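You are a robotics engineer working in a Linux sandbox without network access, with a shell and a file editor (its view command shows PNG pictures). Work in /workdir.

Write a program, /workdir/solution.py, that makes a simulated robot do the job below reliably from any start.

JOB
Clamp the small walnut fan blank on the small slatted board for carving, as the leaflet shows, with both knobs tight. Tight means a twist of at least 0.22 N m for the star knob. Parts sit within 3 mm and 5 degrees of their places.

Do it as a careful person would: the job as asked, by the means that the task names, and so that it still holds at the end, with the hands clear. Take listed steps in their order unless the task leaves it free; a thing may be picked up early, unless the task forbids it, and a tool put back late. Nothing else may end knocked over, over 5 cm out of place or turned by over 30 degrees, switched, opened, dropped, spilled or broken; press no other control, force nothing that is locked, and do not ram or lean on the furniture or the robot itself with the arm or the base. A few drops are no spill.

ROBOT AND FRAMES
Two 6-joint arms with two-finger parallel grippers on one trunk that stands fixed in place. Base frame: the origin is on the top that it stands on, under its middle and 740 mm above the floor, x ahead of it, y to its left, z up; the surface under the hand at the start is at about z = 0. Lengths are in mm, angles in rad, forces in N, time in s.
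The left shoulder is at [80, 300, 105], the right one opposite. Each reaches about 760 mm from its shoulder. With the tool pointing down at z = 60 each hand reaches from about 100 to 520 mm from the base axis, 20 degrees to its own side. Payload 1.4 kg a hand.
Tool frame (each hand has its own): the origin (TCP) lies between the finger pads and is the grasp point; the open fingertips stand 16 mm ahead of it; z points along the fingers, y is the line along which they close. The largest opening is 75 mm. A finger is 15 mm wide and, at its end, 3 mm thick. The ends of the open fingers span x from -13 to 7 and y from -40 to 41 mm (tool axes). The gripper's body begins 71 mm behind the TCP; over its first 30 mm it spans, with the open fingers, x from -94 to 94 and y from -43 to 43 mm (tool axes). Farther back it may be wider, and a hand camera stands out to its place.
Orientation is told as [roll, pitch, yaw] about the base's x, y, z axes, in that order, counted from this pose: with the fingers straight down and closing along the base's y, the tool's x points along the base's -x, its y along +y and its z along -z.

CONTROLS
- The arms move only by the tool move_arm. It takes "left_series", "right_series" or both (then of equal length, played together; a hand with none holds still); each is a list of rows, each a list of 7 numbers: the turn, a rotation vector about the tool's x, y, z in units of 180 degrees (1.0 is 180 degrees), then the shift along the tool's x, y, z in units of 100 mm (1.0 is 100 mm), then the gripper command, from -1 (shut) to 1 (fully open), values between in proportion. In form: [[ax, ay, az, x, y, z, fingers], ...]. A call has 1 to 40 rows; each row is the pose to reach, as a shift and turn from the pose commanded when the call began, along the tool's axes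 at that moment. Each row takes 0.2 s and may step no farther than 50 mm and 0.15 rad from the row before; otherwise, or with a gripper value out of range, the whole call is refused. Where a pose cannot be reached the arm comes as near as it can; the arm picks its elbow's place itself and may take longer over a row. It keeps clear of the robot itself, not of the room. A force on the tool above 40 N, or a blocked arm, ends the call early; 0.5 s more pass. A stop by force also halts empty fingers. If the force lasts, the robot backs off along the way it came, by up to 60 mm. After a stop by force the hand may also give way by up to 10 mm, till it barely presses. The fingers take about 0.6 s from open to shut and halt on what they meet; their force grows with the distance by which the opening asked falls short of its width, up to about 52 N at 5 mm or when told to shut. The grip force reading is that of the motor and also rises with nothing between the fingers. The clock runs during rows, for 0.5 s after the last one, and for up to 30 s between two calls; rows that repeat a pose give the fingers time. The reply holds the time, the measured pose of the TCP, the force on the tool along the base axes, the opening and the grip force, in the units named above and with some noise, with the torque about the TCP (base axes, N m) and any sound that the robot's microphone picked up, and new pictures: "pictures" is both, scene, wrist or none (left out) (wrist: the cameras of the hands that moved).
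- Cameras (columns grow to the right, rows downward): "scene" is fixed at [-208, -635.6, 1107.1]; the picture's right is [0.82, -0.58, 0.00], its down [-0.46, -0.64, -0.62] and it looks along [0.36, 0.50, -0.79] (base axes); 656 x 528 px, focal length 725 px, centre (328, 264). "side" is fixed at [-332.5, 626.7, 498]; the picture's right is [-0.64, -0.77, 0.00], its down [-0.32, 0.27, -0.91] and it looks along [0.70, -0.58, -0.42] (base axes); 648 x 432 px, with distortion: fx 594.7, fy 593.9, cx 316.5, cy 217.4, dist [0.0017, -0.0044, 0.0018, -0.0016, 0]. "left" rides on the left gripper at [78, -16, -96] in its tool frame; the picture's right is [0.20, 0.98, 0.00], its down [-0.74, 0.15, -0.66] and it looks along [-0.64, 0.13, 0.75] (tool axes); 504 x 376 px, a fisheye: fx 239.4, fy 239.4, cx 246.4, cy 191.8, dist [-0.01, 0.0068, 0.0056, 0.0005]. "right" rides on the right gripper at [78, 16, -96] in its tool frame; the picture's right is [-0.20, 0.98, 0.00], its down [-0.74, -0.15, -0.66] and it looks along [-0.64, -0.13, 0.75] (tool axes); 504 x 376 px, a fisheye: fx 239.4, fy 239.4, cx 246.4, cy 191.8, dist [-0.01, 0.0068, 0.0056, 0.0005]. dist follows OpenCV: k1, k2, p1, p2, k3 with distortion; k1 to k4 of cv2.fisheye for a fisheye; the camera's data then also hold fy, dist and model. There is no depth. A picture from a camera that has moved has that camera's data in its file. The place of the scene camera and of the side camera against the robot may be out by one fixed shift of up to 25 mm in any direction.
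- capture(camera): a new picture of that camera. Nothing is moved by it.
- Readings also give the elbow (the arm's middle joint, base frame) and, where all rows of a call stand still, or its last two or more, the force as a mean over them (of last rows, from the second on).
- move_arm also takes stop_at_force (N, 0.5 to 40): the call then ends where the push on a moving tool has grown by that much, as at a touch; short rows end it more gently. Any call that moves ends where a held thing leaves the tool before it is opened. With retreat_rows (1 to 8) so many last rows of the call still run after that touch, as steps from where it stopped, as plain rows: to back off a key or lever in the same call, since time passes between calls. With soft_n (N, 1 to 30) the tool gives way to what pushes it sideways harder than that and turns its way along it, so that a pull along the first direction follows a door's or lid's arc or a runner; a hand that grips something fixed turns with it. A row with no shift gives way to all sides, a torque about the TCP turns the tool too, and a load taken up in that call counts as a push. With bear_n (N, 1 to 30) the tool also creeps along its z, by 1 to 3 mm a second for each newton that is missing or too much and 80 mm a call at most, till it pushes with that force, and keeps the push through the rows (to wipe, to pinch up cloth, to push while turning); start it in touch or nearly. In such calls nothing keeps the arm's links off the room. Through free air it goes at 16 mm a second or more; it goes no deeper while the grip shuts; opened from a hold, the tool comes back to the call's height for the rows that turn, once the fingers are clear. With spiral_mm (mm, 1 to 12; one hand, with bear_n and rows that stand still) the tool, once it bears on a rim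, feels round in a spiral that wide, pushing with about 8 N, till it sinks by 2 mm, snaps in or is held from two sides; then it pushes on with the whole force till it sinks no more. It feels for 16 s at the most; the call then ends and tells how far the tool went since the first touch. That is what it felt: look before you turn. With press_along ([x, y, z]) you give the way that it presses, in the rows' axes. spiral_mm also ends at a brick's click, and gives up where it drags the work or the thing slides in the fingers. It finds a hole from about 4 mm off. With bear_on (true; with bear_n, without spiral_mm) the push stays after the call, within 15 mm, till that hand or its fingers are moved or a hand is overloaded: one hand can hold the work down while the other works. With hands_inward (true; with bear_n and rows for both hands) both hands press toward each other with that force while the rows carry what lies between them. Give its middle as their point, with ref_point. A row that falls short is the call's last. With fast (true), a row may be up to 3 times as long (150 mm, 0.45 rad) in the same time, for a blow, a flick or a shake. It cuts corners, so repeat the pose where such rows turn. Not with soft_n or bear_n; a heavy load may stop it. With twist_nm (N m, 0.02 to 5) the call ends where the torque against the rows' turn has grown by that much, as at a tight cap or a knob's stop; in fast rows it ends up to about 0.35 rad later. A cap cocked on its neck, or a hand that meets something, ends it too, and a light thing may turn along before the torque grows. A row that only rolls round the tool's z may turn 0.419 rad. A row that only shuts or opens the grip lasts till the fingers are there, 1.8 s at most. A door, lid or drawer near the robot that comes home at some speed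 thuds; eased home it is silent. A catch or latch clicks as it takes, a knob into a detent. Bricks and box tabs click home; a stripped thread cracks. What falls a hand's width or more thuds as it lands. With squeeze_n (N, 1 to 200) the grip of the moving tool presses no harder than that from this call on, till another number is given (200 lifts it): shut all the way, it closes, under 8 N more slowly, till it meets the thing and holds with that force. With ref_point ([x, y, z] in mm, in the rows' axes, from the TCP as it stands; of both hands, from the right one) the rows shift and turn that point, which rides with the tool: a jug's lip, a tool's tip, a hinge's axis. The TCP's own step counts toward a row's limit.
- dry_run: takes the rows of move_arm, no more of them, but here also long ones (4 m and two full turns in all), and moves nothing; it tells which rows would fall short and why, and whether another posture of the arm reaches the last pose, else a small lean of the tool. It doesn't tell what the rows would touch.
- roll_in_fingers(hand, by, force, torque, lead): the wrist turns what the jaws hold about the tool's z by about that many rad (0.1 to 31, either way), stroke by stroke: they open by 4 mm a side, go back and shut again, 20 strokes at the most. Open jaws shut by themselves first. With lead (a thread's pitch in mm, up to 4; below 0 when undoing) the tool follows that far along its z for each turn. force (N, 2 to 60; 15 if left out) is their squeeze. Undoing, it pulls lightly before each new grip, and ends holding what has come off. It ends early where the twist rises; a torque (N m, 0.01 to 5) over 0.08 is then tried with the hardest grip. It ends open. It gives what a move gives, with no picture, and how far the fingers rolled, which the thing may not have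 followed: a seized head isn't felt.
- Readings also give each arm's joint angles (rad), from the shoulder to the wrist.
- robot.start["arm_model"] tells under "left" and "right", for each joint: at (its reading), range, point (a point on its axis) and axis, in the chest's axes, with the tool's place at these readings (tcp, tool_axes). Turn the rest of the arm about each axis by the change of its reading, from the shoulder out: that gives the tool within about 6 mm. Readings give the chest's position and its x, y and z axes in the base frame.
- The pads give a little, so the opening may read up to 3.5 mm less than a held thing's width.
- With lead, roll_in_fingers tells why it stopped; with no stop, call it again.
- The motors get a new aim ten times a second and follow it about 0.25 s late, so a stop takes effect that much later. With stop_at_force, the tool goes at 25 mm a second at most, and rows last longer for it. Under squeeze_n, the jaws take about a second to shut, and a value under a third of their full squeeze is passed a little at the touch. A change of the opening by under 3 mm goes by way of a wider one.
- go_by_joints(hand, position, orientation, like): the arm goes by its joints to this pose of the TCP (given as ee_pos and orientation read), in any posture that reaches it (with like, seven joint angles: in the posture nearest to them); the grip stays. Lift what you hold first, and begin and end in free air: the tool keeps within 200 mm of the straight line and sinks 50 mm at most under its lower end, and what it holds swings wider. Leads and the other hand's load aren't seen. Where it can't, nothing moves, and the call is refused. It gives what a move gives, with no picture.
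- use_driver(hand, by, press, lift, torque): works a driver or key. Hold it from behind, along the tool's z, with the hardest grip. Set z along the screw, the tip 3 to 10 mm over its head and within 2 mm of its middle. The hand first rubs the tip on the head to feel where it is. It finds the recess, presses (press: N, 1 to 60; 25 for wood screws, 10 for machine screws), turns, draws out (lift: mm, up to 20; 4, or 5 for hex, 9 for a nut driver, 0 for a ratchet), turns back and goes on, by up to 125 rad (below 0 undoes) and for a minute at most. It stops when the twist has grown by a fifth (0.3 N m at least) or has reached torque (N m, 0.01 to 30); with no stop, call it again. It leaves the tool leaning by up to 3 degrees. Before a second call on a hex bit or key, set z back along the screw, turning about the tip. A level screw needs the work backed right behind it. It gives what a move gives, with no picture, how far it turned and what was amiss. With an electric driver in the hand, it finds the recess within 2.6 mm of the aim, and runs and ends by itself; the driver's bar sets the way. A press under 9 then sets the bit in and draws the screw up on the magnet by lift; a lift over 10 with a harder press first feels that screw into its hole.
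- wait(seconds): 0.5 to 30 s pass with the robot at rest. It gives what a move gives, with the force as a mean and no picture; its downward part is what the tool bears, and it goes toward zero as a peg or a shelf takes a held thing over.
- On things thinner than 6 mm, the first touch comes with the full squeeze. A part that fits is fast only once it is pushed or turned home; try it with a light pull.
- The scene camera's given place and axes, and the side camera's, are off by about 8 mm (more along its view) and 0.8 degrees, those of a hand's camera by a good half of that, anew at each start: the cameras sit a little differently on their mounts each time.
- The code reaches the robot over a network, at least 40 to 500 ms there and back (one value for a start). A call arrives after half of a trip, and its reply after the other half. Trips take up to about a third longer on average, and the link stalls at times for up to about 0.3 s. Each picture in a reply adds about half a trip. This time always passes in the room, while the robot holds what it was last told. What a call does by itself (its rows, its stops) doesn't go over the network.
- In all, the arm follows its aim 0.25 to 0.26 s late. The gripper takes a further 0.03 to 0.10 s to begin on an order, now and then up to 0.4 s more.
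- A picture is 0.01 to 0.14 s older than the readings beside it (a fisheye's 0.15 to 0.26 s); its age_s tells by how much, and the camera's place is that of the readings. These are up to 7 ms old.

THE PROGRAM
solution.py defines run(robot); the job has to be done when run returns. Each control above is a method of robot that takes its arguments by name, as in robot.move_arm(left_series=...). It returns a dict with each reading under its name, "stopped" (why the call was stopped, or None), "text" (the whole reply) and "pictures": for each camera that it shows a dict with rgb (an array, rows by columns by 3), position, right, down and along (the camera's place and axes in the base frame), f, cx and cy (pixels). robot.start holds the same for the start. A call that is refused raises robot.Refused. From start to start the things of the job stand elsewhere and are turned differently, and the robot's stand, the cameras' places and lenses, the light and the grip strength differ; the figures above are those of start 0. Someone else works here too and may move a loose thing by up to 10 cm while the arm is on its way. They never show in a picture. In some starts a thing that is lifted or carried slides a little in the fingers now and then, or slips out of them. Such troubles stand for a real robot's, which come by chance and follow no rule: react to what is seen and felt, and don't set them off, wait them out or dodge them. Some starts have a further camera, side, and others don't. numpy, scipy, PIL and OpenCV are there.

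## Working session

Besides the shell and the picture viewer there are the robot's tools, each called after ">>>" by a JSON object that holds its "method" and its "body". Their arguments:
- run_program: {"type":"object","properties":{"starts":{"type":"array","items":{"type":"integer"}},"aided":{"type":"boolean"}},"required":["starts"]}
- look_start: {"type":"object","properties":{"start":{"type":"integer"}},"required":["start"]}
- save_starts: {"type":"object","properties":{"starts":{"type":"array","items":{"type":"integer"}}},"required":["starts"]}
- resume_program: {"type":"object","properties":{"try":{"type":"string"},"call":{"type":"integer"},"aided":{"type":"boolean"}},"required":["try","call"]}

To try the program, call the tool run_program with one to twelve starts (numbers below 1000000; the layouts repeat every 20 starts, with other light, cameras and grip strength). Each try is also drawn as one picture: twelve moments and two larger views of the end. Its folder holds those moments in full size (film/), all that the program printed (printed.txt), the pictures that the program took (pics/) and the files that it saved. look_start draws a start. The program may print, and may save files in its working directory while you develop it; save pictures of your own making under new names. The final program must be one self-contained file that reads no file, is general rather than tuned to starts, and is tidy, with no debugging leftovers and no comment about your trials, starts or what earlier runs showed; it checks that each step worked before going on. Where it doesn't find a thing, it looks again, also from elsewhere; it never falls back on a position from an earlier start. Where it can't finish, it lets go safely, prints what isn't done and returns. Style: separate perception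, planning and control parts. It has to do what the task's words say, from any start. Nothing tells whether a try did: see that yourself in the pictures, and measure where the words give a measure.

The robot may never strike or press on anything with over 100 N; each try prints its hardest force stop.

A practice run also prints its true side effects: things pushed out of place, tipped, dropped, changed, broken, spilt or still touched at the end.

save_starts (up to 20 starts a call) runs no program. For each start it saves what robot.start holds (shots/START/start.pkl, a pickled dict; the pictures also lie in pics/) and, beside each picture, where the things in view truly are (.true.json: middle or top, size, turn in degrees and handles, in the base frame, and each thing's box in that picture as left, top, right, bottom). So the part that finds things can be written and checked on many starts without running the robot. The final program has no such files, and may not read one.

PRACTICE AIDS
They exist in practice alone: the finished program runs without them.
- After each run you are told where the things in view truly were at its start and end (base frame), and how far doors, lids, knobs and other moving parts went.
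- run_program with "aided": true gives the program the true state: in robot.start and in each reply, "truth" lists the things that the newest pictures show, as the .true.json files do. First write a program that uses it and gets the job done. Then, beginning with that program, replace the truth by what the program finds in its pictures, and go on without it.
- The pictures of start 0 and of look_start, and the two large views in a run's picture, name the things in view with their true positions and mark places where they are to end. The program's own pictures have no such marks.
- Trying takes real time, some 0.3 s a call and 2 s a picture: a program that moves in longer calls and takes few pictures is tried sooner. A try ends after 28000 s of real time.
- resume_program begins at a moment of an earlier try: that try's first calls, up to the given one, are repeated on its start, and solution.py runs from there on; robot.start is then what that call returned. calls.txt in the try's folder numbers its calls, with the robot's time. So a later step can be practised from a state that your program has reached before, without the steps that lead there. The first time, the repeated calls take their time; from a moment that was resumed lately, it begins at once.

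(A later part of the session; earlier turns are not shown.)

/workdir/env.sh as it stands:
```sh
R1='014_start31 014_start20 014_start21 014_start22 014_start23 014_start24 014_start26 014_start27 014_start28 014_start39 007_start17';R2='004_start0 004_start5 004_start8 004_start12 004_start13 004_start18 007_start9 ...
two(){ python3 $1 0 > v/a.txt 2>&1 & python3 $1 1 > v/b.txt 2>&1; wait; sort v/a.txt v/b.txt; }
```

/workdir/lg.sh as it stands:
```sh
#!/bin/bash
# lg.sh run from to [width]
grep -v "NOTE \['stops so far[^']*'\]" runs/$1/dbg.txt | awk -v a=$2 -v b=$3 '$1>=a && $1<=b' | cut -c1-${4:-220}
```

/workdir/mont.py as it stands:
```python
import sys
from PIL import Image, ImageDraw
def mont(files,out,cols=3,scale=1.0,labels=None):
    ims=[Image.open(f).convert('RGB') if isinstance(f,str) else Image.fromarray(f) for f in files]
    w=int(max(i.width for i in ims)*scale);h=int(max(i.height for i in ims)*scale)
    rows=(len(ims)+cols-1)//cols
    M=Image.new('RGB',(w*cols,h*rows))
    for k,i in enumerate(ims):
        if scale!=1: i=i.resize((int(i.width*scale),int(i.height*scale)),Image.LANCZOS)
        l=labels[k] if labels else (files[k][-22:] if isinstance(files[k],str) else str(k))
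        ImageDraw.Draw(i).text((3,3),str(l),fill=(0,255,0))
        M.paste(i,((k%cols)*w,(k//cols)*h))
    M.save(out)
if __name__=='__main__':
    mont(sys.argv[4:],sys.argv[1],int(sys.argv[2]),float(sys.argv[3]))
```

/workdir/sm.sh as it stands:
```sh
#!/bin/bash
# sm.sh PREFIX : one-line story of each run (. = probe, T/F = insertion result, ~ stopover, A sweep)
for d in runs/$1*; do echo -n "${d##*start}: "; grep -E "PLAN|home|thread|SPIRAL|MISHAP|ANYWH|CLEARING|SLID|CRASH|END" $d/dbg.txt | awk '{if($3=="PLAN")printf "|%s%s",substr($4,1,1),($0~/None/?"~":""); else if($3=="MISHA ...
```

>>> {"method": "run_program", "body": {"starts": [111,362,341,394,323,386,312,389], "aided": true}}

```text
start 111: the program ran to its end; ended at 1320 s after 702 calls; force stops 0; side effects: none; picture: runs/028_start111/film.png
truly, at the start (base frame, mm): small slatted board middle [350.0, 130.0, 34.0], turned -90.0 degrees; small walnut fan blank middle [398.0, 420.0, 20.0], turned -90.0 degrees; pine bench dog middle [234.0, 323.0, 12.0], turned -159.0 degrees; pine bench dog middle [199.0, 356.0, 19.0], turned 27.0 degrees; pine bench dog middle [237.0, 414.0, 19.0], turned -118.0 degrees; hold-down clamp middle [185.0, -67.0, 8.0], turned -13.0 degrees; hold-down clamp middle [315.0, -186.0, 26.0], turned 93.0 degrees; star knob middle [375.0, -99.0, 22.0], turned -73.0 degrees; star knob middle [205.0, -146.0, 13.0], turned -79.0 degrees; clamp board middle [340.0, -155.0, 16.0], turned -90.0 degrees; green t-shirt middle [408.0, -360.0, 44.0], its own corners (two of the hem, then the upper outer ends) [[400.0, -266.0, 3.0], [427.0, -370.0, 2.0], [279.0, -279.0, 12.0], [467.0, -291.0, 1.0]], the middle of its top edge [376.0, -470.0, 4.0], 12%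 lying open; blank board middle [360.0, 420.0, 14.0], turned -90.0 degrees; clamping leaflet middle [584.0, 155.0, 133.0], turned -88.0 degrees; yellow duster middle [601.0, 571.0, 17.0], its own corners [[516.0, 601.0, 1.0], [499.0, 563.0, 1.0], [676.0, 567.0, 1.0], [649.0, 638.0, 3.0]], 29% lying open; blue duster middle [284.0, 624.0, 15.0], its own corners [[260.0, 617.0, 6.0], [215.0, 592.0, 1.0], [394.0, 595.0, 1.0], [390.0, 720.0, 1.0]], 35% lying open
truly, at the end (base frame, mm): small slatted board middle [351.0, 130.0, 34.0], turned -90.0 degrees; small walnut fan blank middle [348.0, 130.0, 38.0], turned -90.0 degrees; pine bench dog middle [386.0, 60.0, 28.0], turned -24.0 degrees; pine bench dog middle [410.0, 130.0, 28.0], turned -165.0 degrees; pine bench dog middle [386.0, 200.0, 28.0], turned -14.0 degrees; hold-down clamp middle [328.0, 237.0, 44.0], turned -90.0 degrees; hold-down clamp middle [328.0, 22.0, 44.0], turned 89.0 degrees; star knob middle [328.0, 17.0, 74.0], turned -169.0 degrees; star knob middle [328.0, 243.0, 74.0], turned -29.0 degrees; blank board middle [360.0, 420.0, 14.0], turned -90.0 degrees; green t-shirt middle [408.0, -360.0, 44.0], its own corners (two of the hem, then the upper outer ends) [[400.0, -266.0, 3.0], [427.0, -370.0, 2.0], [279.0, -279.0, 12.0], [467.0, -291.0, 1.0]], the middle of its top edge [376.0, -470.0, 4.0], 12% lying open; blue duster middle [284.0, 624.0, 15.0], its own corners [[260.0, 617.0, 6.0], [215.0, 592.0, 1.0], [394.0, 595.0, 1.0], [390.0, 720.0, 1.0]], 35% lying open; clamp board middle [340.0, -155.0, 16.0], turned -90.0 degrees; clamping leaflet middle [584.0, 155.0, 133.0], turned -88.0 degrees
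Setback: the star knob is not where it was
Setback: the star knob is not where it was
The blank is clamped and both knobs are tight.

start 362: the program ran to its end; ended at 1217 s after 623 calls; force stops 0; side effects: none; picture: runs/028_start362/film.png
truly, at the start (base frame, mm): small slatted board middle [360.0, 128.0, 34.0], turned -86.0 degrees; small walnut fan blank middle [428.0, 477.0, 20.0], turned 168.0 degrees; pine bench dog middle [207.0, 373.0, 19.0], turned 63.0 degrees; pine bench dog middle [273.0, 538.0, 28.0], turned 34.0 degrees; pine bench dog middle [202.0, 482.0, 19.0], turned -118.0 degrees; hold-down clamp middle [214.0, -217.0, 8.0], turned -96.0 degrees; hold-down clamp middle [284.0, -186.0, 26.0], turned 90.0 degrees; star knob middle [350.0, -191.0, 22.0], turned 0.0 degrees; star knob middle [215.0, -54.0, 13.0], turned 33.0 degrees; blue duster middle [284.0, 624.0, 15.0], its own corners [[260.0, 617.0, 6.0], [215.0, 592.0, 1.0], [394.0, 595.0, 1.0], [390.0, 720.0, 1.0]], 35% lying open; clamp board middle [340.0, -155.0, 16.0], turned -90.0 degrees; green t-shirt middle [408.0, -360.0, 44.0], its own corners (two of the hem, then the upper outer ends) [[400.0, -266.0, 3.0], [427.0, -370.0, 2.0], [279.0, -279.0, 12.0], [467.0, -291.0, 1.0]], the middle of its top edge [376.0, -470.0, 4.0], 12% lying open; blank board middle [363.0, 427.0, 14.0], turned -94.0 degrees; clamping leaflet middle [592.0, 75.0, 133.0], turned -95.0 degrees; folded green t-shirt middle [474.0, -284.0, -271.0], turned -89.0 degrees; folded green t-shirt middle [491.0, -279.0, -291.0], turned -91.0 degrees
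truly, at the end (base frame, mm): small slatted board middle [360.0, 128.0, 34.0], turned -86.0 degrees; small walnut fan blank middle [357.0, 128.0, 38.0], turned -87.0 degrees; pine bench dog middle [399.0, 60.0, 28.0], turned -161.0 degrees; pine bench dog middle [390.0, 200.0, 28.0], turned 130.0 degrees; pine bench dog middle [418.0, 132.0, 28.0], turned 16.0 degrees; hold-down clamp middle [330.0, 234.0, 44.0], turned -87.0 degrees; hold-down clamp middle [344.0, 19.0, 44.0], turned 93.0 degrees; star knob middle [344.0, 14.0, 74.0], turned -124.0 degrees; star knob middle [330.0, 240.0, 74.0], turned -118.0 degrees; green t-shirt middle [408.0, -360.0, 44.0], its own corners (two of the hem, then the upper outer ends) [[400.0, -266.0, 3.0], [427.0, -370.0, 2.0], [279.0, -279.0, 12.0], [467.0, -291.0, 1.0]], the middle of its top edge [376.0, -470.0, 4.0], 12% lying open; blank board middle [363.0, 427.0, 14.0], turned -94.0 degrees; blue duster middle [284.0, 624.0, 15.0], its own corners [[260.0, 617.0, 6.0], [215.0, 592.0, 1.0], [394.0, 595.0, 1.0], [390.0, 720.0, 1.0]], 35% lying open; clamp board middle [340.0, -155.0, 16.0], turned -90.0 degrees
The blank is clamped and both knobs are tight.

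start 341: the program ran to its end; ended at 1143 s after 676 calls; force stops 0; side effects: none; picture: runs/028_start341/film.png
truly, at the start (base frame, mm): small slatted board middle [350.0, 180.0, 34.0], turned -90.0 degrees; small walnut fan blank middle [495.0, 493.0, 18.0], turned -166.0 degrees; pine bench dog middle [251.0, 577.0, 19.0], turned 89.0 degrees; pine bench dog middle [196.0, 499.0, 19.0], turned -65.0 degrees; pine bench dog middle [469.0, 195.0, 19.0], turned -39.0 degrees; hold-down clamp middle [215.0, 83.0, 8.0], turned 49.0 degrees; hold-down clamp middle [210.0, -115.0, 8.0], turned -59.0 degrees; star knob middle [466.0, -66.0, 13.0], turned -97.0 degrees; star knob middle [428.0, -135.0, 14.0], turned -130.0 degrees; green t-shirt middle [408.0, -310.0, 43.0], its own corners (two of the hem, then the upper outer ends) [[400.0, -216.0, 3.0], [427.0, -320.0, 2.0], [278.0, -230.0, 12.0], [467.0, -241.0, 1.0]], the middle of its top edge [376.0, -420.0, 4.0], 12% lying open; blank board middle [361.0, 477.0, 14.0], turned -89.0 degrees; clamp board middle [336.0, -105.0, 16.0], turned -84.0 degrees; clamping leaflet middle [605.0, 180.0, 133.0], turned -90.0 degrees; yellow duster middle [606.0, 621.0, 18.0], its own corners [[516.0, 651.0, 1.0], [503.0, 599.0, 1.0], [708.0, 597.0, 1.0], [640.0, 694.0, 4.0]], 32% lying open; blue duster middle [284.0, 674.0, 15.0], its own corners [[260.0, 667.0, 6.0], [215.0, 642.0, 1.0], [394.0, 645.0, 1.0], [390.0, 770.0, 1.0]], 35% lying open
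truly, at the end (base frame, mm): small slatted board middle [351.0, 180.0, 34.0], turned -90.0 degrees; small walnut fan blank middle [346.0, 178.0, 38.0], turned -90.0 degrees; pine bench dog middle [409.0, 180.0, 28.0], turned -136.0 degrees; pine bench dog middle [384.0, 250.0, 28.0], turned 49.0 degrees; pine bench dog middle [385.0, 111.0, 28.0], turned -72.0 degrees; hold-down clamp middle [328.0, 288.0, 44.0], turned -90.0 degrees; hold-down clamp middle [327.0, 73.0, 44.0], turned 90.0 degrees; star knob middle [328.0, 293.0, 74.0], turned 165.0 degrees; star knob middle [328.0, 67.0, 74.0], turned -151.0 degrees; green t-shirt middle [408.0, -309.0, 43.0], its own corners (two of the hem, then the upper outer ends) [[400.0, -216.0, 3.0], [427.0, -320.0, 2.0], [278.0, -230.0, 12.0], [467.0, -241.0, 1.0]], the middle of its top edge [376.0, -420.0, 4.0], 12% lying open; blank board middle [361.0, 477.0, 14.0], turned -89.0 degrees; blue duster middle [284.0, 674.0, 15.0], its own corners [[260.0, 667.0, 6.0], [215.0, 642.0, 1.0], [394.0, 645.0, 1.0], [390.0, 770.0, 1.0]], 35% lying open; clamp board middle [336.0, -105.0, 16.0], turned -84.0 degrees; clamping leaflet middle [605.0, 180.0, 133.0], turned -90.0 degrees
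The blank is clamped and both knobs are tight.

start 394: the program ran to its end; ended at 942 s after 599 calls; force stops 0; side effects: none; picture: runs/028_start394/film.png
truly, at the start (base frame, mm): small slatted board middle [350.0, 30.0, 34.0], turned -90.0 degrees; small walnut fan blank middle [398.0, 320.0, 20.0], turned -90.0 degrees; pine bench dog middle [252.0, 330.0, 19.0], turned 102.0 degrees; pine bench dog middle [221.0, 198.0, 19.0], turned -170.0 degrees; pine bench dog middle [475.0, 47.0, 19.0], turned 123.0 degrees; hold-down clamp middle [389.0, -303.0, 26.0], turned 104.0 degrees; hold-down clamp middle [409.0, -170.0, 12.0], turned -177.0 degrees; star knob middle [224.0, -218.0, 13.0], turned -175.0 degrees; star knob middle [233.0, -336.0, 13.0], turned 88.0 degrees; blank board middle [360.0, 320.0, 14.0], turned -90.0 degrees; clamp board middle [340.0, -255.0, 16.0], turned -90.0 degrees; green t-shirt middle [408.0, -460.0, 44.0], its own corners (two of the hem, then the upper outer ends) [[400.0, -366.0, 3.0], [427.0, -470.0, 2.0], [279.0, -379.0, 12.0], [467.0, -391.0, 1.0]], the middle of its top edge [376.0, -570.0, 4.0], 12% lying open; blue duster middle [284.0, 524.0, 15.0], its own corners [[260.0, 517.0, 6.0], [215.0, 492.0, 1.0], [394.0, 495.0, 1.0], [390.0, 620.0, 1.0]], 35% lying open; yellow duster middle [601.0, 471.0, 17.0], its own corners [[516.0, 501.0, 1.0], [499.0, 463.0, 1.0], [676.0, 467.0, 1.0], [649.0, 538.0, 3.0]], 29% lying open; clamping leaflet middle [605.0, 30.0, 133.0], turned -90.0 degrees
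truly, at the end (base frame, mm): small slatted board middle [350.0, 30.0, 34.0], turned -90.0 degrees; small walnut fan blank middle [346.0, 30.0, 38.0], turned -90.0 degrees; pine bench dog middle [385.0, -40.0, 28.0], turned 157.0 degrees; pine bench dog middle [385.0, 100.0, 28.0], turned 34.0 degrees; pine bench dog middle [409.0, 30.0, 28.0], turned 121.0 degrees; hold-down clamp middle [327.0, -78.0, 44.0], turned 89.0 degrees; hold-down clamp middle [327.0, 137.0, 44.0], turned -90.0 degrees; star knob middle [327.0, -83.0, 74.0], turned 162.0 degrees; star knob middle [328.0, 143.0, 74.0], turned 60.0 degrees; blank board middle [360.0, 320.0, 14.0], turned -90.0 degrees; green t-shirt middle [408.0, -460.0, 44.0], its own corners (two of the hem, then the upper outer ends) [[400.0, -366.0, 3.0], [427.0, -470.0, 2.0], [279.0, -379.0, 12.0], [467.0, -391.0, 1.0]], the middle of its top edge [376.0, -570.0, 4.0], 12% lying open; blue duster middle [284.0, 524.0, 15.0], its own corners [[260.0, 517.0, 6.0], [215.0, 492.0, 1.0], [394.0, 495.0, 1.0], [390.0, 620.0, 1.0]], 35% lying open; clamp board middle [340.0, -255.0, 16.0], turned -90.0 degrees; yellow duster middle [601.0, 471.0, 17.0], its own corners [[516.0, 501.0, 1.0], [499.0, 463.0, 1.0], [676.0, 467.0, 1.0], [649.0, 538.0, 3.0]], 29% lying open
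The blank is clamped and both knobs are tight.

start 323: the program ran to its end; ended at 1123 s after 685 calls; force stops 0; side effects: none; picture: runs/028_start323/film.png
truly, at the start (base frame, mm): small slatted board middle [350.0, -70.0, 34.0], turned -90.0 degrees; small walnut fan blank middle [419.0, 225.0, 20.0], turned 171.0 degrees; pine bench dog middle [246.0, 208.0, 19.0], turned -160.0 degrees; pine bench dog middle [207.0, 17.0, 19.0], turned -65.0 degrees; pine bench dog middle [252.0, 282.0, 19.0], turned -122.0 degrees; hold-down clamp middle [457.0, -358.0, 11.0], turned -72.0 degrees; hold-down clamp middle [209.0, -450.0, 8.0], turned -158.0 degrees; star knob middle [193.0, -340.0, 13.0], turned 42.0 degrees; star knob middle [320.0, -320.0, 22.0], turned -72.0 degrees; clamp board middle [340.0, -355.0, 16.0], turned -90.0 degrees; blank board middle [360.0, 220.0, 14.0], turned -90.0 degrees; blue duster middle [284.0, 424.0, 15.0], its own corners [[260.0, 417.0, 6.0], [215.0, 392.0, 1.0], [394.0, 395.0, 1.0], [390.0, 520.0, 1.0]], 35% lying open; yellow duster middle [601.0, 371.0, 17.0], its own corners [[516.0, 401.0, 1.0], [499.0, 363.0, 1.0], [676.0, 367.0, 1.0], [649.0, 438.0, 3.0]], 29% lying open; clamping leaflet middle [578.0, -89.0, 133.0], turned -90.0 degrees; green t-shirt middle [408.0, -560.0, 44.0], its own corners (two of the hem, then the upper outer ends) [[400.0, -466.0, 3.0], [427.0, -570.0, 2.0], [279.0, -479.0, 12.0], [467.0, -491.0, 1.0]], the middle of its top edge [376.0, -670.0, 4.0], 12% lying open
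truly, at the end (base frame, mm): small slatted board middle [350.0, -70.0, 34.0], turned -90.0 degrees; small walnut fan blank middle [346.0, -71.0, 38.0], turned -90.0 degrees; pine bench dog middle [385.0, -1.0, 28.0], turned 42.0 degrees; pine bench dog middle [385.0, -140.0, 28.0], turned 104.0 degrees; pine bench dog middle [408.0, -70.0, 28.0], turned 73.0 degrees; hold-down clamp middle [328.0, 38.0, 44.0], turned -90.0 degrees; hold-down clamp middle [327.0, -177.0, 44.0], turned 90.0 degrees; star knob middle [328.0, 43.0, 74.0], turned 0.0 degrees; star knob middle [327.0, -183.0, 74.0], turned 158.0 degrees; blue duster middle [284.0, 424.0, 15.0], its own corners [[260.0, 417.0, 6.0], [215.0, 392.0, 1.0], [394.0, 395.0, 1.0], [390.0, 520.0, 1.0]], 35% lying open; clamp board middle [340.0, -355.0, 16.0], turned -90.0 degrees; blank board middle [360.0, 220.0, 14.0], turned -90.0 degrees; green t-shirt middle [408.0, -560.0, 44.0], its own corners (two of the hem, then the upper outer ends) [[400.0, -466.0, 3.0], [427.0, -570.0, 2.0], [279.0, -479.0, 12.0], [467.0, -491.0, 1.0]], the middle of its top edge [376.0, -670.0, 4.0], 12% lying open; yellow duster middle [601.0, 371.0, 17.0], its own corners [[516.0, 401.0, 1.0], [499.0, 363.0, 1.0], [676.0, 367.0, 1.0], [649.0, 438.0, 3.0]], 29% lying open
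The blank is clamped and both knobs are tight.

start 386: the program ran to its end; ended at 1203 s after 637 calls; force stops 0; side effects: none; picture: runs/028_start386/film.png
truly, at the start (base frame, mm): small slatted board middle [300.0, -8.0, 34.0], turned 3.0 degrees; small walnut fan blank middle [400.0, 313.0, 20.0], turned -92.0 degrees; pine bench dog middle [217.0, 399.0, 19.0], turned -160.0 degrees; pine bench dog middle [223.0, 340.0, 19.0], turned 112.0 degrees; pine bench dog middle [198.0, 195.0, 19.0], turned -145.0 degrees; hold-down clamp middle [475.0, -216.0, 8.0], turned 24.0 degrees; hold-down clamp middle [383.0, -197.0, 17.0], turned 166.0 degrees; star knob middle [227.0, -164.0, 13.0], turned 172.0 degrees; star knob middle [231.0, -248.0, 13.0], turned -25.0 degrees; blank board middle [362.0, 314.0, 14.0], turned -92.0 degrees; clamp board middle [360.0, -242.0, 16.0], turned -81.0 degrees; green t-shirt middle [408.0, -460.0, 44.0], its own corners (two of the hem, then the upper outer ends) [[400.0, -366.0, 3.0], [427.0, -470.0, 2.0], [279.0, -379.0, 12.0], [467.0, -391.0, 1.0]], the middle of its top edge [376.0, -570.0, 4.0], 12% lying open; blue duster middle [284.0, 524.0, 15.0], its own corners [[260.0, 517.0, 6.0], [215.0, 492.0, 1.0], [394.0, 495.0, 1.0], [390.0, 620.0, 1.0]], 35% lying open; yellow duster middle [601.0, 471.0, 17.0], its own corners [[516.0, 501.0, 1.0], [499.0, 463.0, 1.0], [676.0, 467.0, 1.0], [649.0, 538.0, 3.0]], 29% lying open; clamping leaflet middle [589.0, 73.0, 133.0], turned -87.0 degrees
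truly, at the end (base frame, mm): small slatted board middle [300.0, -6.0, 34.0], turned 3.0 degrees; small walnut fan blank middle [301.0, -11.0, 38.0], turned 3.0 degrees; pine bench dog middle [229.0, 24.0, 28.0], turned 147.0 degrees; pine bench dog middle [368.0, 32.0, 28.0], turned 106.0 degrees; pine bench dog middle [297.0, 52.0, 28.0], turned -108.0 degrees; hold-down clamp middle [194.0, -34.0, 44.0], turned 3.0 degrees; hold-down clamp middle [408.0, -23.0, 44.0], turned -176.0 degrees; star knob middle [188.0, -35.0, 74.0], turned 134.0 degrees; star knob middle [414.0, -24.0, 74.0], turned 117.0 degrees; green t-shirt middle [408.0, -460.0, 44.0], its own corners (two of the hem, then the upper outer ends) [[400.0, -366.0, 3.0], [427.0, -470.0, 2.0], [279.0, -379.0, 12.0], [467.0, -391.0, 1.0]], the middle of its top edge [376.0, -570.0, 4.0], 12% lying open; blank board middle [362.0, 314.0, 14.0], turned -92.0 degrees; blue duster middle [284.0, 524.0, 15.0], its own corners [[260.0, 517.0, 6.0], [215.0, 492.0, 1.0], [394.0, 495.0, 1.0], [390.0, 620.0, 1.0]], 35% lying open; clamp board middle [360.0, -242.0, 16.0], turned -81.0 degrees; yellow duster middle [601.0, 471.0, 17.0], its own corners [[516.0, 501.0, 1.0], [499.0, 463.0, 1.0], [676.0, 467.0, 1.0], [649.0, 538.0, 3.0]], 29% lying open
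Setback: stopped in row 10 (left hand): the held thing left the tool; the commanded pose is now the measured one
The blank is clamped and both knobs are tight.

start 312: the program ran to its end; ended at 1150 s after 668 calls; force stops 0; side effects: none; picture: runs/028_start312/film.png
truly, at the start (base frame, mm): small slatted board middle [314.0, 162.0, 34.0], turned 176.0 degrees; small walnut fan blank middle [388.0, 481.0, 20.0], turned -90.0 degrees; pine bench dog middle [316.0, 527.0, 21.0], turned -125.0 degrees; pine bench dog middle [315.0, 307.0, 19.0], turned 78.0 degrees; pine bench dog middle [222.0, 324.0, 19.0], turned 45.0 degrees; hold-down clamp middle [336.0, -64.0, 17.0], turned 83.0 degrees; hold-down clamp middle [179.0, -66.0, 8.0], turned 131.0 degrees; star knob middle [221.0, -184.0, 13.0], turned -151.0 degrees; star knob middle [461.0, -168.0, 13.0], turned -149.0 degrees; green t-shirt middle [408.0, -309.0, 42.0], its own corners (two of the hem, then the upper outer ends) [[400.0, -216.0, 3.0], [427.0, -320.0, 2.0], [278.0, -230.0, 12.0], [467.0, -241.0, 1.0]], the middle of its top edge [376.0, -420.0, 4.0], 12% lying open; blank board middle [350.0, 480.0, 14.0], turned -90.0 degrees; clamp board middle [333.0, -107.0, 16.0], turned -90.0 degrees; clamping leaflet middle [610.0, 131.0, 133.0], turned -90.0 degrees; yellow duster middle [601.0, 621.0, 17.0], its own corners [[516.0, 651.0, 1.0], [499.0, 613.0, 1.0], [676.0, 617.0, 1.0], [649.0, 688.0, 3.0]], 29% lying open; folded green t-shirt middle [474.0, -234.0, -271.0], turned -89.0 degrees; blue duster middle [284.0, 674.0, 15.0], its own corners [[260.0, 667.0, 6.0], [215.0, 642.0, 1.0], [394.0, 645.0, 1.0], [390.0, 770.0, 1.0]], 35% lying open
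truly, at the end (base frame, mm): small slatted board middle [314.0, 163.0, 34.0], turned 176.0 degrees; small walnut fan blank middle [315.0, 165.0, 38.0], turned 176.0 degrees; pine bench dog middle [382.0, 123.0, 28.0], turned 8.0 degrees; pine bench dog middle [242.0, 132.0, 28.0], turned 7.0 degrees; pine bench dog middle [310.0, 104.0, 28.0], turned -167.0 degrees; hold-down clamp middle [422.0, 179.0, 44.0], turned 177.0 degrees; hold-down clamp middle [209.0, 192.0, 44.0], turned -4.0 degrees; star knob middle [428.0, 178.0, 74.0], turned 154.0 degrees; star knob middle [203.0, 193.0, 74.0], turned 78.0 degrees; green t-shirt middle [408.0, -309.0, 42.0], its own corners (two of the hem, then the upper outer ends) [[400.0, -216.0, 3.0], [427.0, -320.0, 2.0], [278.0, -230.0, 12.0], [467.0, -241.0, 1.0]], the middle of its top edge [376.0, -420.0, 4.0], 12% lying open; blank board middle [350.0, 480.0, 14.0], turned -90.0 degrees; blue duster middle [284.0, 674.0, 15.0], its own corners [[260.0, 667.0, 6.0], [215.0, 642.0, 1.0], [394.0, 645.0, 1.0], [390.0, 770.0, 1.0]], 35% lying open; clamp board middle [333.0, -107.0, 16.0], turned -90.0 degrees
The blank is clamped and both knobs are tight.

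start 389: the program ran to its end; ended at 1157 s after 596 calls; force stops 0; side effects: none; picture: runs/028_start389/film.png
truly, at the start (base frame, mm): small slatted board middle [350.0, -70.0, 34.0], turned -90.0 degrees; small walnut fan blank middle [398.0, 220.0, 20.0], turned -90.0 degrees; pine bench dog middle [233.0, 251.0, 19.0], turned 148.0 degrees; pine bench dog middle [226.0, 157.0, 19.0], turned 66.0 degrees; pine bench dog middle [224.0, -107.0, 19.0], turned 112.0 degrees; hold-down clamp middle [465.0, -392.0, 8.0], turned 162.0 degrees; hold-down clamp middle [125.0, -432.0, 8.0], turned 73.0 degrees; star knob middle [257.0, -259.0, 13.0], turned -178.0 degrees; star knob middle [480.0, -310.0, 13.0], turned 143.0 degrees; clamp board middle [340.0, -355.0, 16.0], turned -90.0 degrees; blank board middle [360.0, 220.0, 14.0], turned -90.0 degrees; blue duster middle [284.0, 424.0, 15.0], its own corners [[260.0, 417.0, 6.0], [215.0, 392.0, 1.0], [394.0, 395.0, 1.0], [390.0, 520.0, 1.0]], 35% lying open; yellow duster middle [601.0, 371.0, 17.0], its own corners [[516.0, 401.0, 1.0], [499.0, 363.0, 1.0], [676.0, 367.0, 1.0], [649.0, 438.0, 3.0]], 29% lying open; green t-shirt middle [408.0, -560.0, 44.0], its own corners (two of the hem, then the upper outer ends) [[400.0, -466.0, 3.0], [427.0, -570.0, 2.0], [279.0, -479.0, 12.0], [467.0, -491.0, 1.0]], the middle of its top edge [376.0, -670.0, 4.0], 12% lying open; clamping leaflet middle [582.0, -51.0, 133.0], turned -88.0 degrees; folded green t-shirt middle [474.0, -484.0, -271.0], turned -89.0 degrees
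truly, at the end (base frame, mm): small slatted board middle [350.0, -70.0, 34.0], turned -90.0 degrees; small walnut fan blank middle [346.0, -71.0, 38.0], turned -90.0 degrees; pine bench dog middle [408.0, -70.0, 28.0], turned -169.0 degrees; pine bench dog middle [384.0, 0.0, 28.0], turned -104.0 degrees; pine bench dog middle [385.0, -140.0, 28.0], turned 73.0 degrees; hold-down clamp middle [328.0, -177.0, 44.0], turned 90.0 degrees; hold-down clamp middle [328.0, 37.0, 44.0], turned -90.0 degrees; star knob middle [328.0, 43.0, 74.0], turned 23.0 degrees; star knob middle [327.0, -183.0, 74.0], turned 157.0 degrees; blue duster middle [284.0, 424.0, 15.0], its own corners [[260.0, 417.0, 6.0], [215.0, 392.0, 1.0], [394.0, 395.0, 1.0], [390.0, 520.0, 1.0]], 35% lying open; clamp board middle [340.0, -355.0, 16.0], turned -90.0 degrees; green t-shirt middle [408.0, -560.0, 44.0], its own corners (two of the hem, then the upper outer ends) [[400.0, -466.0, 3.0], [427.0, -570.0, 2.0], [279.0, -479.0, 12.0], [467.0, -491.0, 1.0]], the middle of its top edge [376.0, -670.0, 4.0], 12% lying open; blank board middle [360.0, 220.0, 14.0], turned -90.0 degrees; yellow duster middle [601.0, 371.0, 17.0], its own corners [[516.0, 401.0, 1.0], [499.0, 363.0, 1.0], [676.0, 367.0, 1.0], [649.0, 438.0, 3.0]], 29% lying open
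The blank is clamped and both knobs are tight.
```

```bash
cd /workdir && . ./env.sh; ./sm.sh 028; grep -h NOTE runs/028*/dbg.txt | cut -c1-150; grep -B4 -A4 MISHAP runs/028_start{111,386}/dbg.txt -h | grep -v "steer\|inplace" | cut -c1-200; for d in runs/028*; do echo $d $(grep -A1 "check fan" $d/dbg.txt | grep inplace | tail -2 | cut -d' ' -f6-); done
```

```text
111: |b..T|b.T|b~|b~|b.T|f.T|c.T|c.T|s M337(was)|s M357(was)|s.T|s.T END[]
312: |b.T|b.T|b~ CLEARING('fan|b.T|f.T|c.T|c~|c.T|s.T|s.T END[]
323: |b.T|b.T|b.T|f.T|c.T|c~|c~|c..T|s.T|s.T END[]
341: AA|b.T|b.T|b.T|f.T|c.T|c.T|s.T|s~|s.T END[]
362: |b.T|b.T|b.T|f.T|c.T|c.T|s.T|s.T END[]
386: |b.T|b.T|b.T|f M173(one)|f.T|c<slid242>.T|c.T|s.T|s.T END[]
389: |b.T|b.T|b.T|f.T|c.T|c.T|s.T|s.T END[]
394: |b.T|b.T|b.T|f.T|c.T|c.T|s.T|s.T END[]
173 t329   NOTE ['stopped in row 10 (left hand): the held thing left the tool; the commanded pose is now the measured one']
334 t627   check clamp 3 q0.60/136 moved [0.2 -3.3 -0.1] [327.3 235.2 45.1] T0 y-90 err[0.3 -1.8 1.1] T0 y-90
334 t627 PLAN star knob left goal 1 cost0.6 g [-1.4 0.0 23.3] [0.3 0.0 -0.9] w 32 54.0 from [375.4 -100.3 21.1] T0 y-73 to [326.9 16.1 73.8] T0 y-89
337 t636   sight star knob 1 q0.16/12 moved [1.4 -3.6 0.1] [376.9 -104.0 21.2] T0 y-72 err[12.9 23.0 -0.8] T0 y-75
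337 t636 MISHAP the star knob is not where it was
352 t666   finds star knob [375.4 -100.3 21.1] e0.53 [364.4 -127.8 21.1] T0
352 t666 FOUND star knob [364.4 -127.8 21.1] T0 y45 err[0.4 -0.8 -0.9] T0 y-75
352 t666 PLAN star knob left goal 1 cost0.7 g [-1.4 0.0 23.3] [0.3 0.0 -0.9] w 32 54.0 from [364.4 -127.8 21.1] T0 y-74 to [326.9 16.1 73.8] T0 y-89
357 t684   sight star knob 1 q0.23/17 moved [0.1 -1.4 0.3] [364.5 -129.2 21.4] T0 y-74 err[0.5 -2.2 -0.6] T0 y-75
357 t684 MISHAP the star knob is not where it was
373 t715   finds star knob [364.4 -127.8 21.1] e0.59 [364.4 -128.1 21.1] T0
373 t715 FOUND star knob [364.4 -128.1 21.1] T0 y45 err[0.4 -1.1 -0.9] T0 y-75
--
170 t321   sight fan blank 2 q0.83/100 moved [-0.1 0.0 0.4] [399.5 314.4 19.4] T0 y-91 err[-0.5 1.4 -0.6] T0 y-92
171 t324   gripped F[1.6 -0.4 1.8] w58.1
173 t329   NOTE ['stopped in row 10 (left hand): the held thing left the tool; the commanded pose is now the measured one']
173 t329 MISHAP stopped in row 10 (left hand): the held thing left the tool; the commanded pose is now the measured one
189 t360   finds fan blank [386.6 184.2 90.3] e0.62 [390.5 277.0 18.8] T0
189 t360 FOUND fan blank [390.5 277.0 18.8] T0 y-87 err[-0.5 2.0 -1.2] T0 y-88
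189 t360 PLAN fan blank left goal 0 cost1.5 g [-29.3 65.9 20.8] [0.0 0.0 -1.0] w 58 75.0 from [390.5 277.0 18.8] T0 y-87 to [299.8 -12.2 37.8] T0 y2
runs/028_start111 inplace True [0.4 1.9 0.9] [0.3 0.1 0.1] inplace True [0.3 1.9 0.8] [0.1 0.0 0.2]
runs/028_start312 inplace True [-0.8 2.0 -0.3] [-0.1 0.3 -0.1] inplace True [-0.4 1.8 1.0] [0.3 0.0 -0.1]
runs/028_start323 inplace True [0.6 0.7 0.0] [-0.0 0.2 0.9] inplace True [1.1 0.2 1.1] [0.4 -0.2 0.1]
runs/028_start341 inplace True [1.5 0.7 0.8] [0.3 -0.1 -0.1] inplace True [1.5 0.4 0.4] [0.1 -0.3 -0.3]
runs/028_start362 inplace True [-0.6 1.6 0.2] [-0.1 -0.3 0.1] inplace True [-0.6 1.6 -0.0] [-0.0 -0.3 -0.1]
runs/028_start386 inplace True [1.1 -0.5 1.2] [0.3 0.1 -0.1] inplace True [2.1 0.1 -0.2] [0.0 0.2 -1.1]
runs/028_start389 inplace True [0.4 0.0 0.4] [-0.3 0.0 -0.0] inplace True [0.3 -0.3 -0.1] [-0.3 -0.3 -0.1]
runs/028_start394 inplace True [-0.7 1.0 -0.8] [0.0 -0.9 0.8] inplace True [-0.7 1.1 -0.9] [-0.4 -0.8 0.8]
```

```bash
cd /workdir && . ./env.sh; ./lg.sh 028_start111 373 395 200 | grep -v "steer\|inplace" | head; python3 mont.py v/m.png 2 0.9 runs/028_start111/o337* runs/028_start111/o357* runs/028_start111/o334*
```

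```text
373 t715   finds star knob [364.4 -127.8 21.1] e0.59 [364.4 -128.1 21.1] T0
373 t715 FOUND star knob [364.4 -128.1 21.1] T0 y45 err[0.4 -1.1 -0.9] T0 y-75
373 t715 PLAN star knob left goal 0 cost0.7 g [1.4 0.0 23.3] [-0.3 0.0 -0.9] w 32 54.0 from [205.7 -146.5 13.1] T0 y40 to [326.9 242.5 73.8] T0 y90
378 t728   sight star knob 1 q0.60/38 moved [-0.7 0.2 -0.3] [205.0 -146.3 12.8] T0 y41 err[0.0 -0.3 -0.2] T0 y-79
383 t734   sight star knob 2 q0.57/77 moved [0.0 -0.2 1.0] [205.0 -146.4 13.8] T1 y41 err[0.0 -0.4 0.8] T0 y-79
384 t736   gripped F[-0.5 1.1 0.8] w31.0
388 t744    anchor True [2.4 -0.1 -1.7]
388 t744   inhand q0.78/41 [1.2 -0.1 -2.0 0.2 -0.0 -0.0] [338.9 237.5 104.9] T3 y-25 err[-0.1 -0.5 -0.1] T4 y-145 
391 t747    anchor True [1.9 -0.3 -1.8]
391 t747   inhand q0.84/41 [0.9 -0.0 -1.4 0.0 -0.2 0.1] [329.4 240.5 94.9] T1 y-25 err[0.4 -0.5 -1.1] T0 y-145 
```

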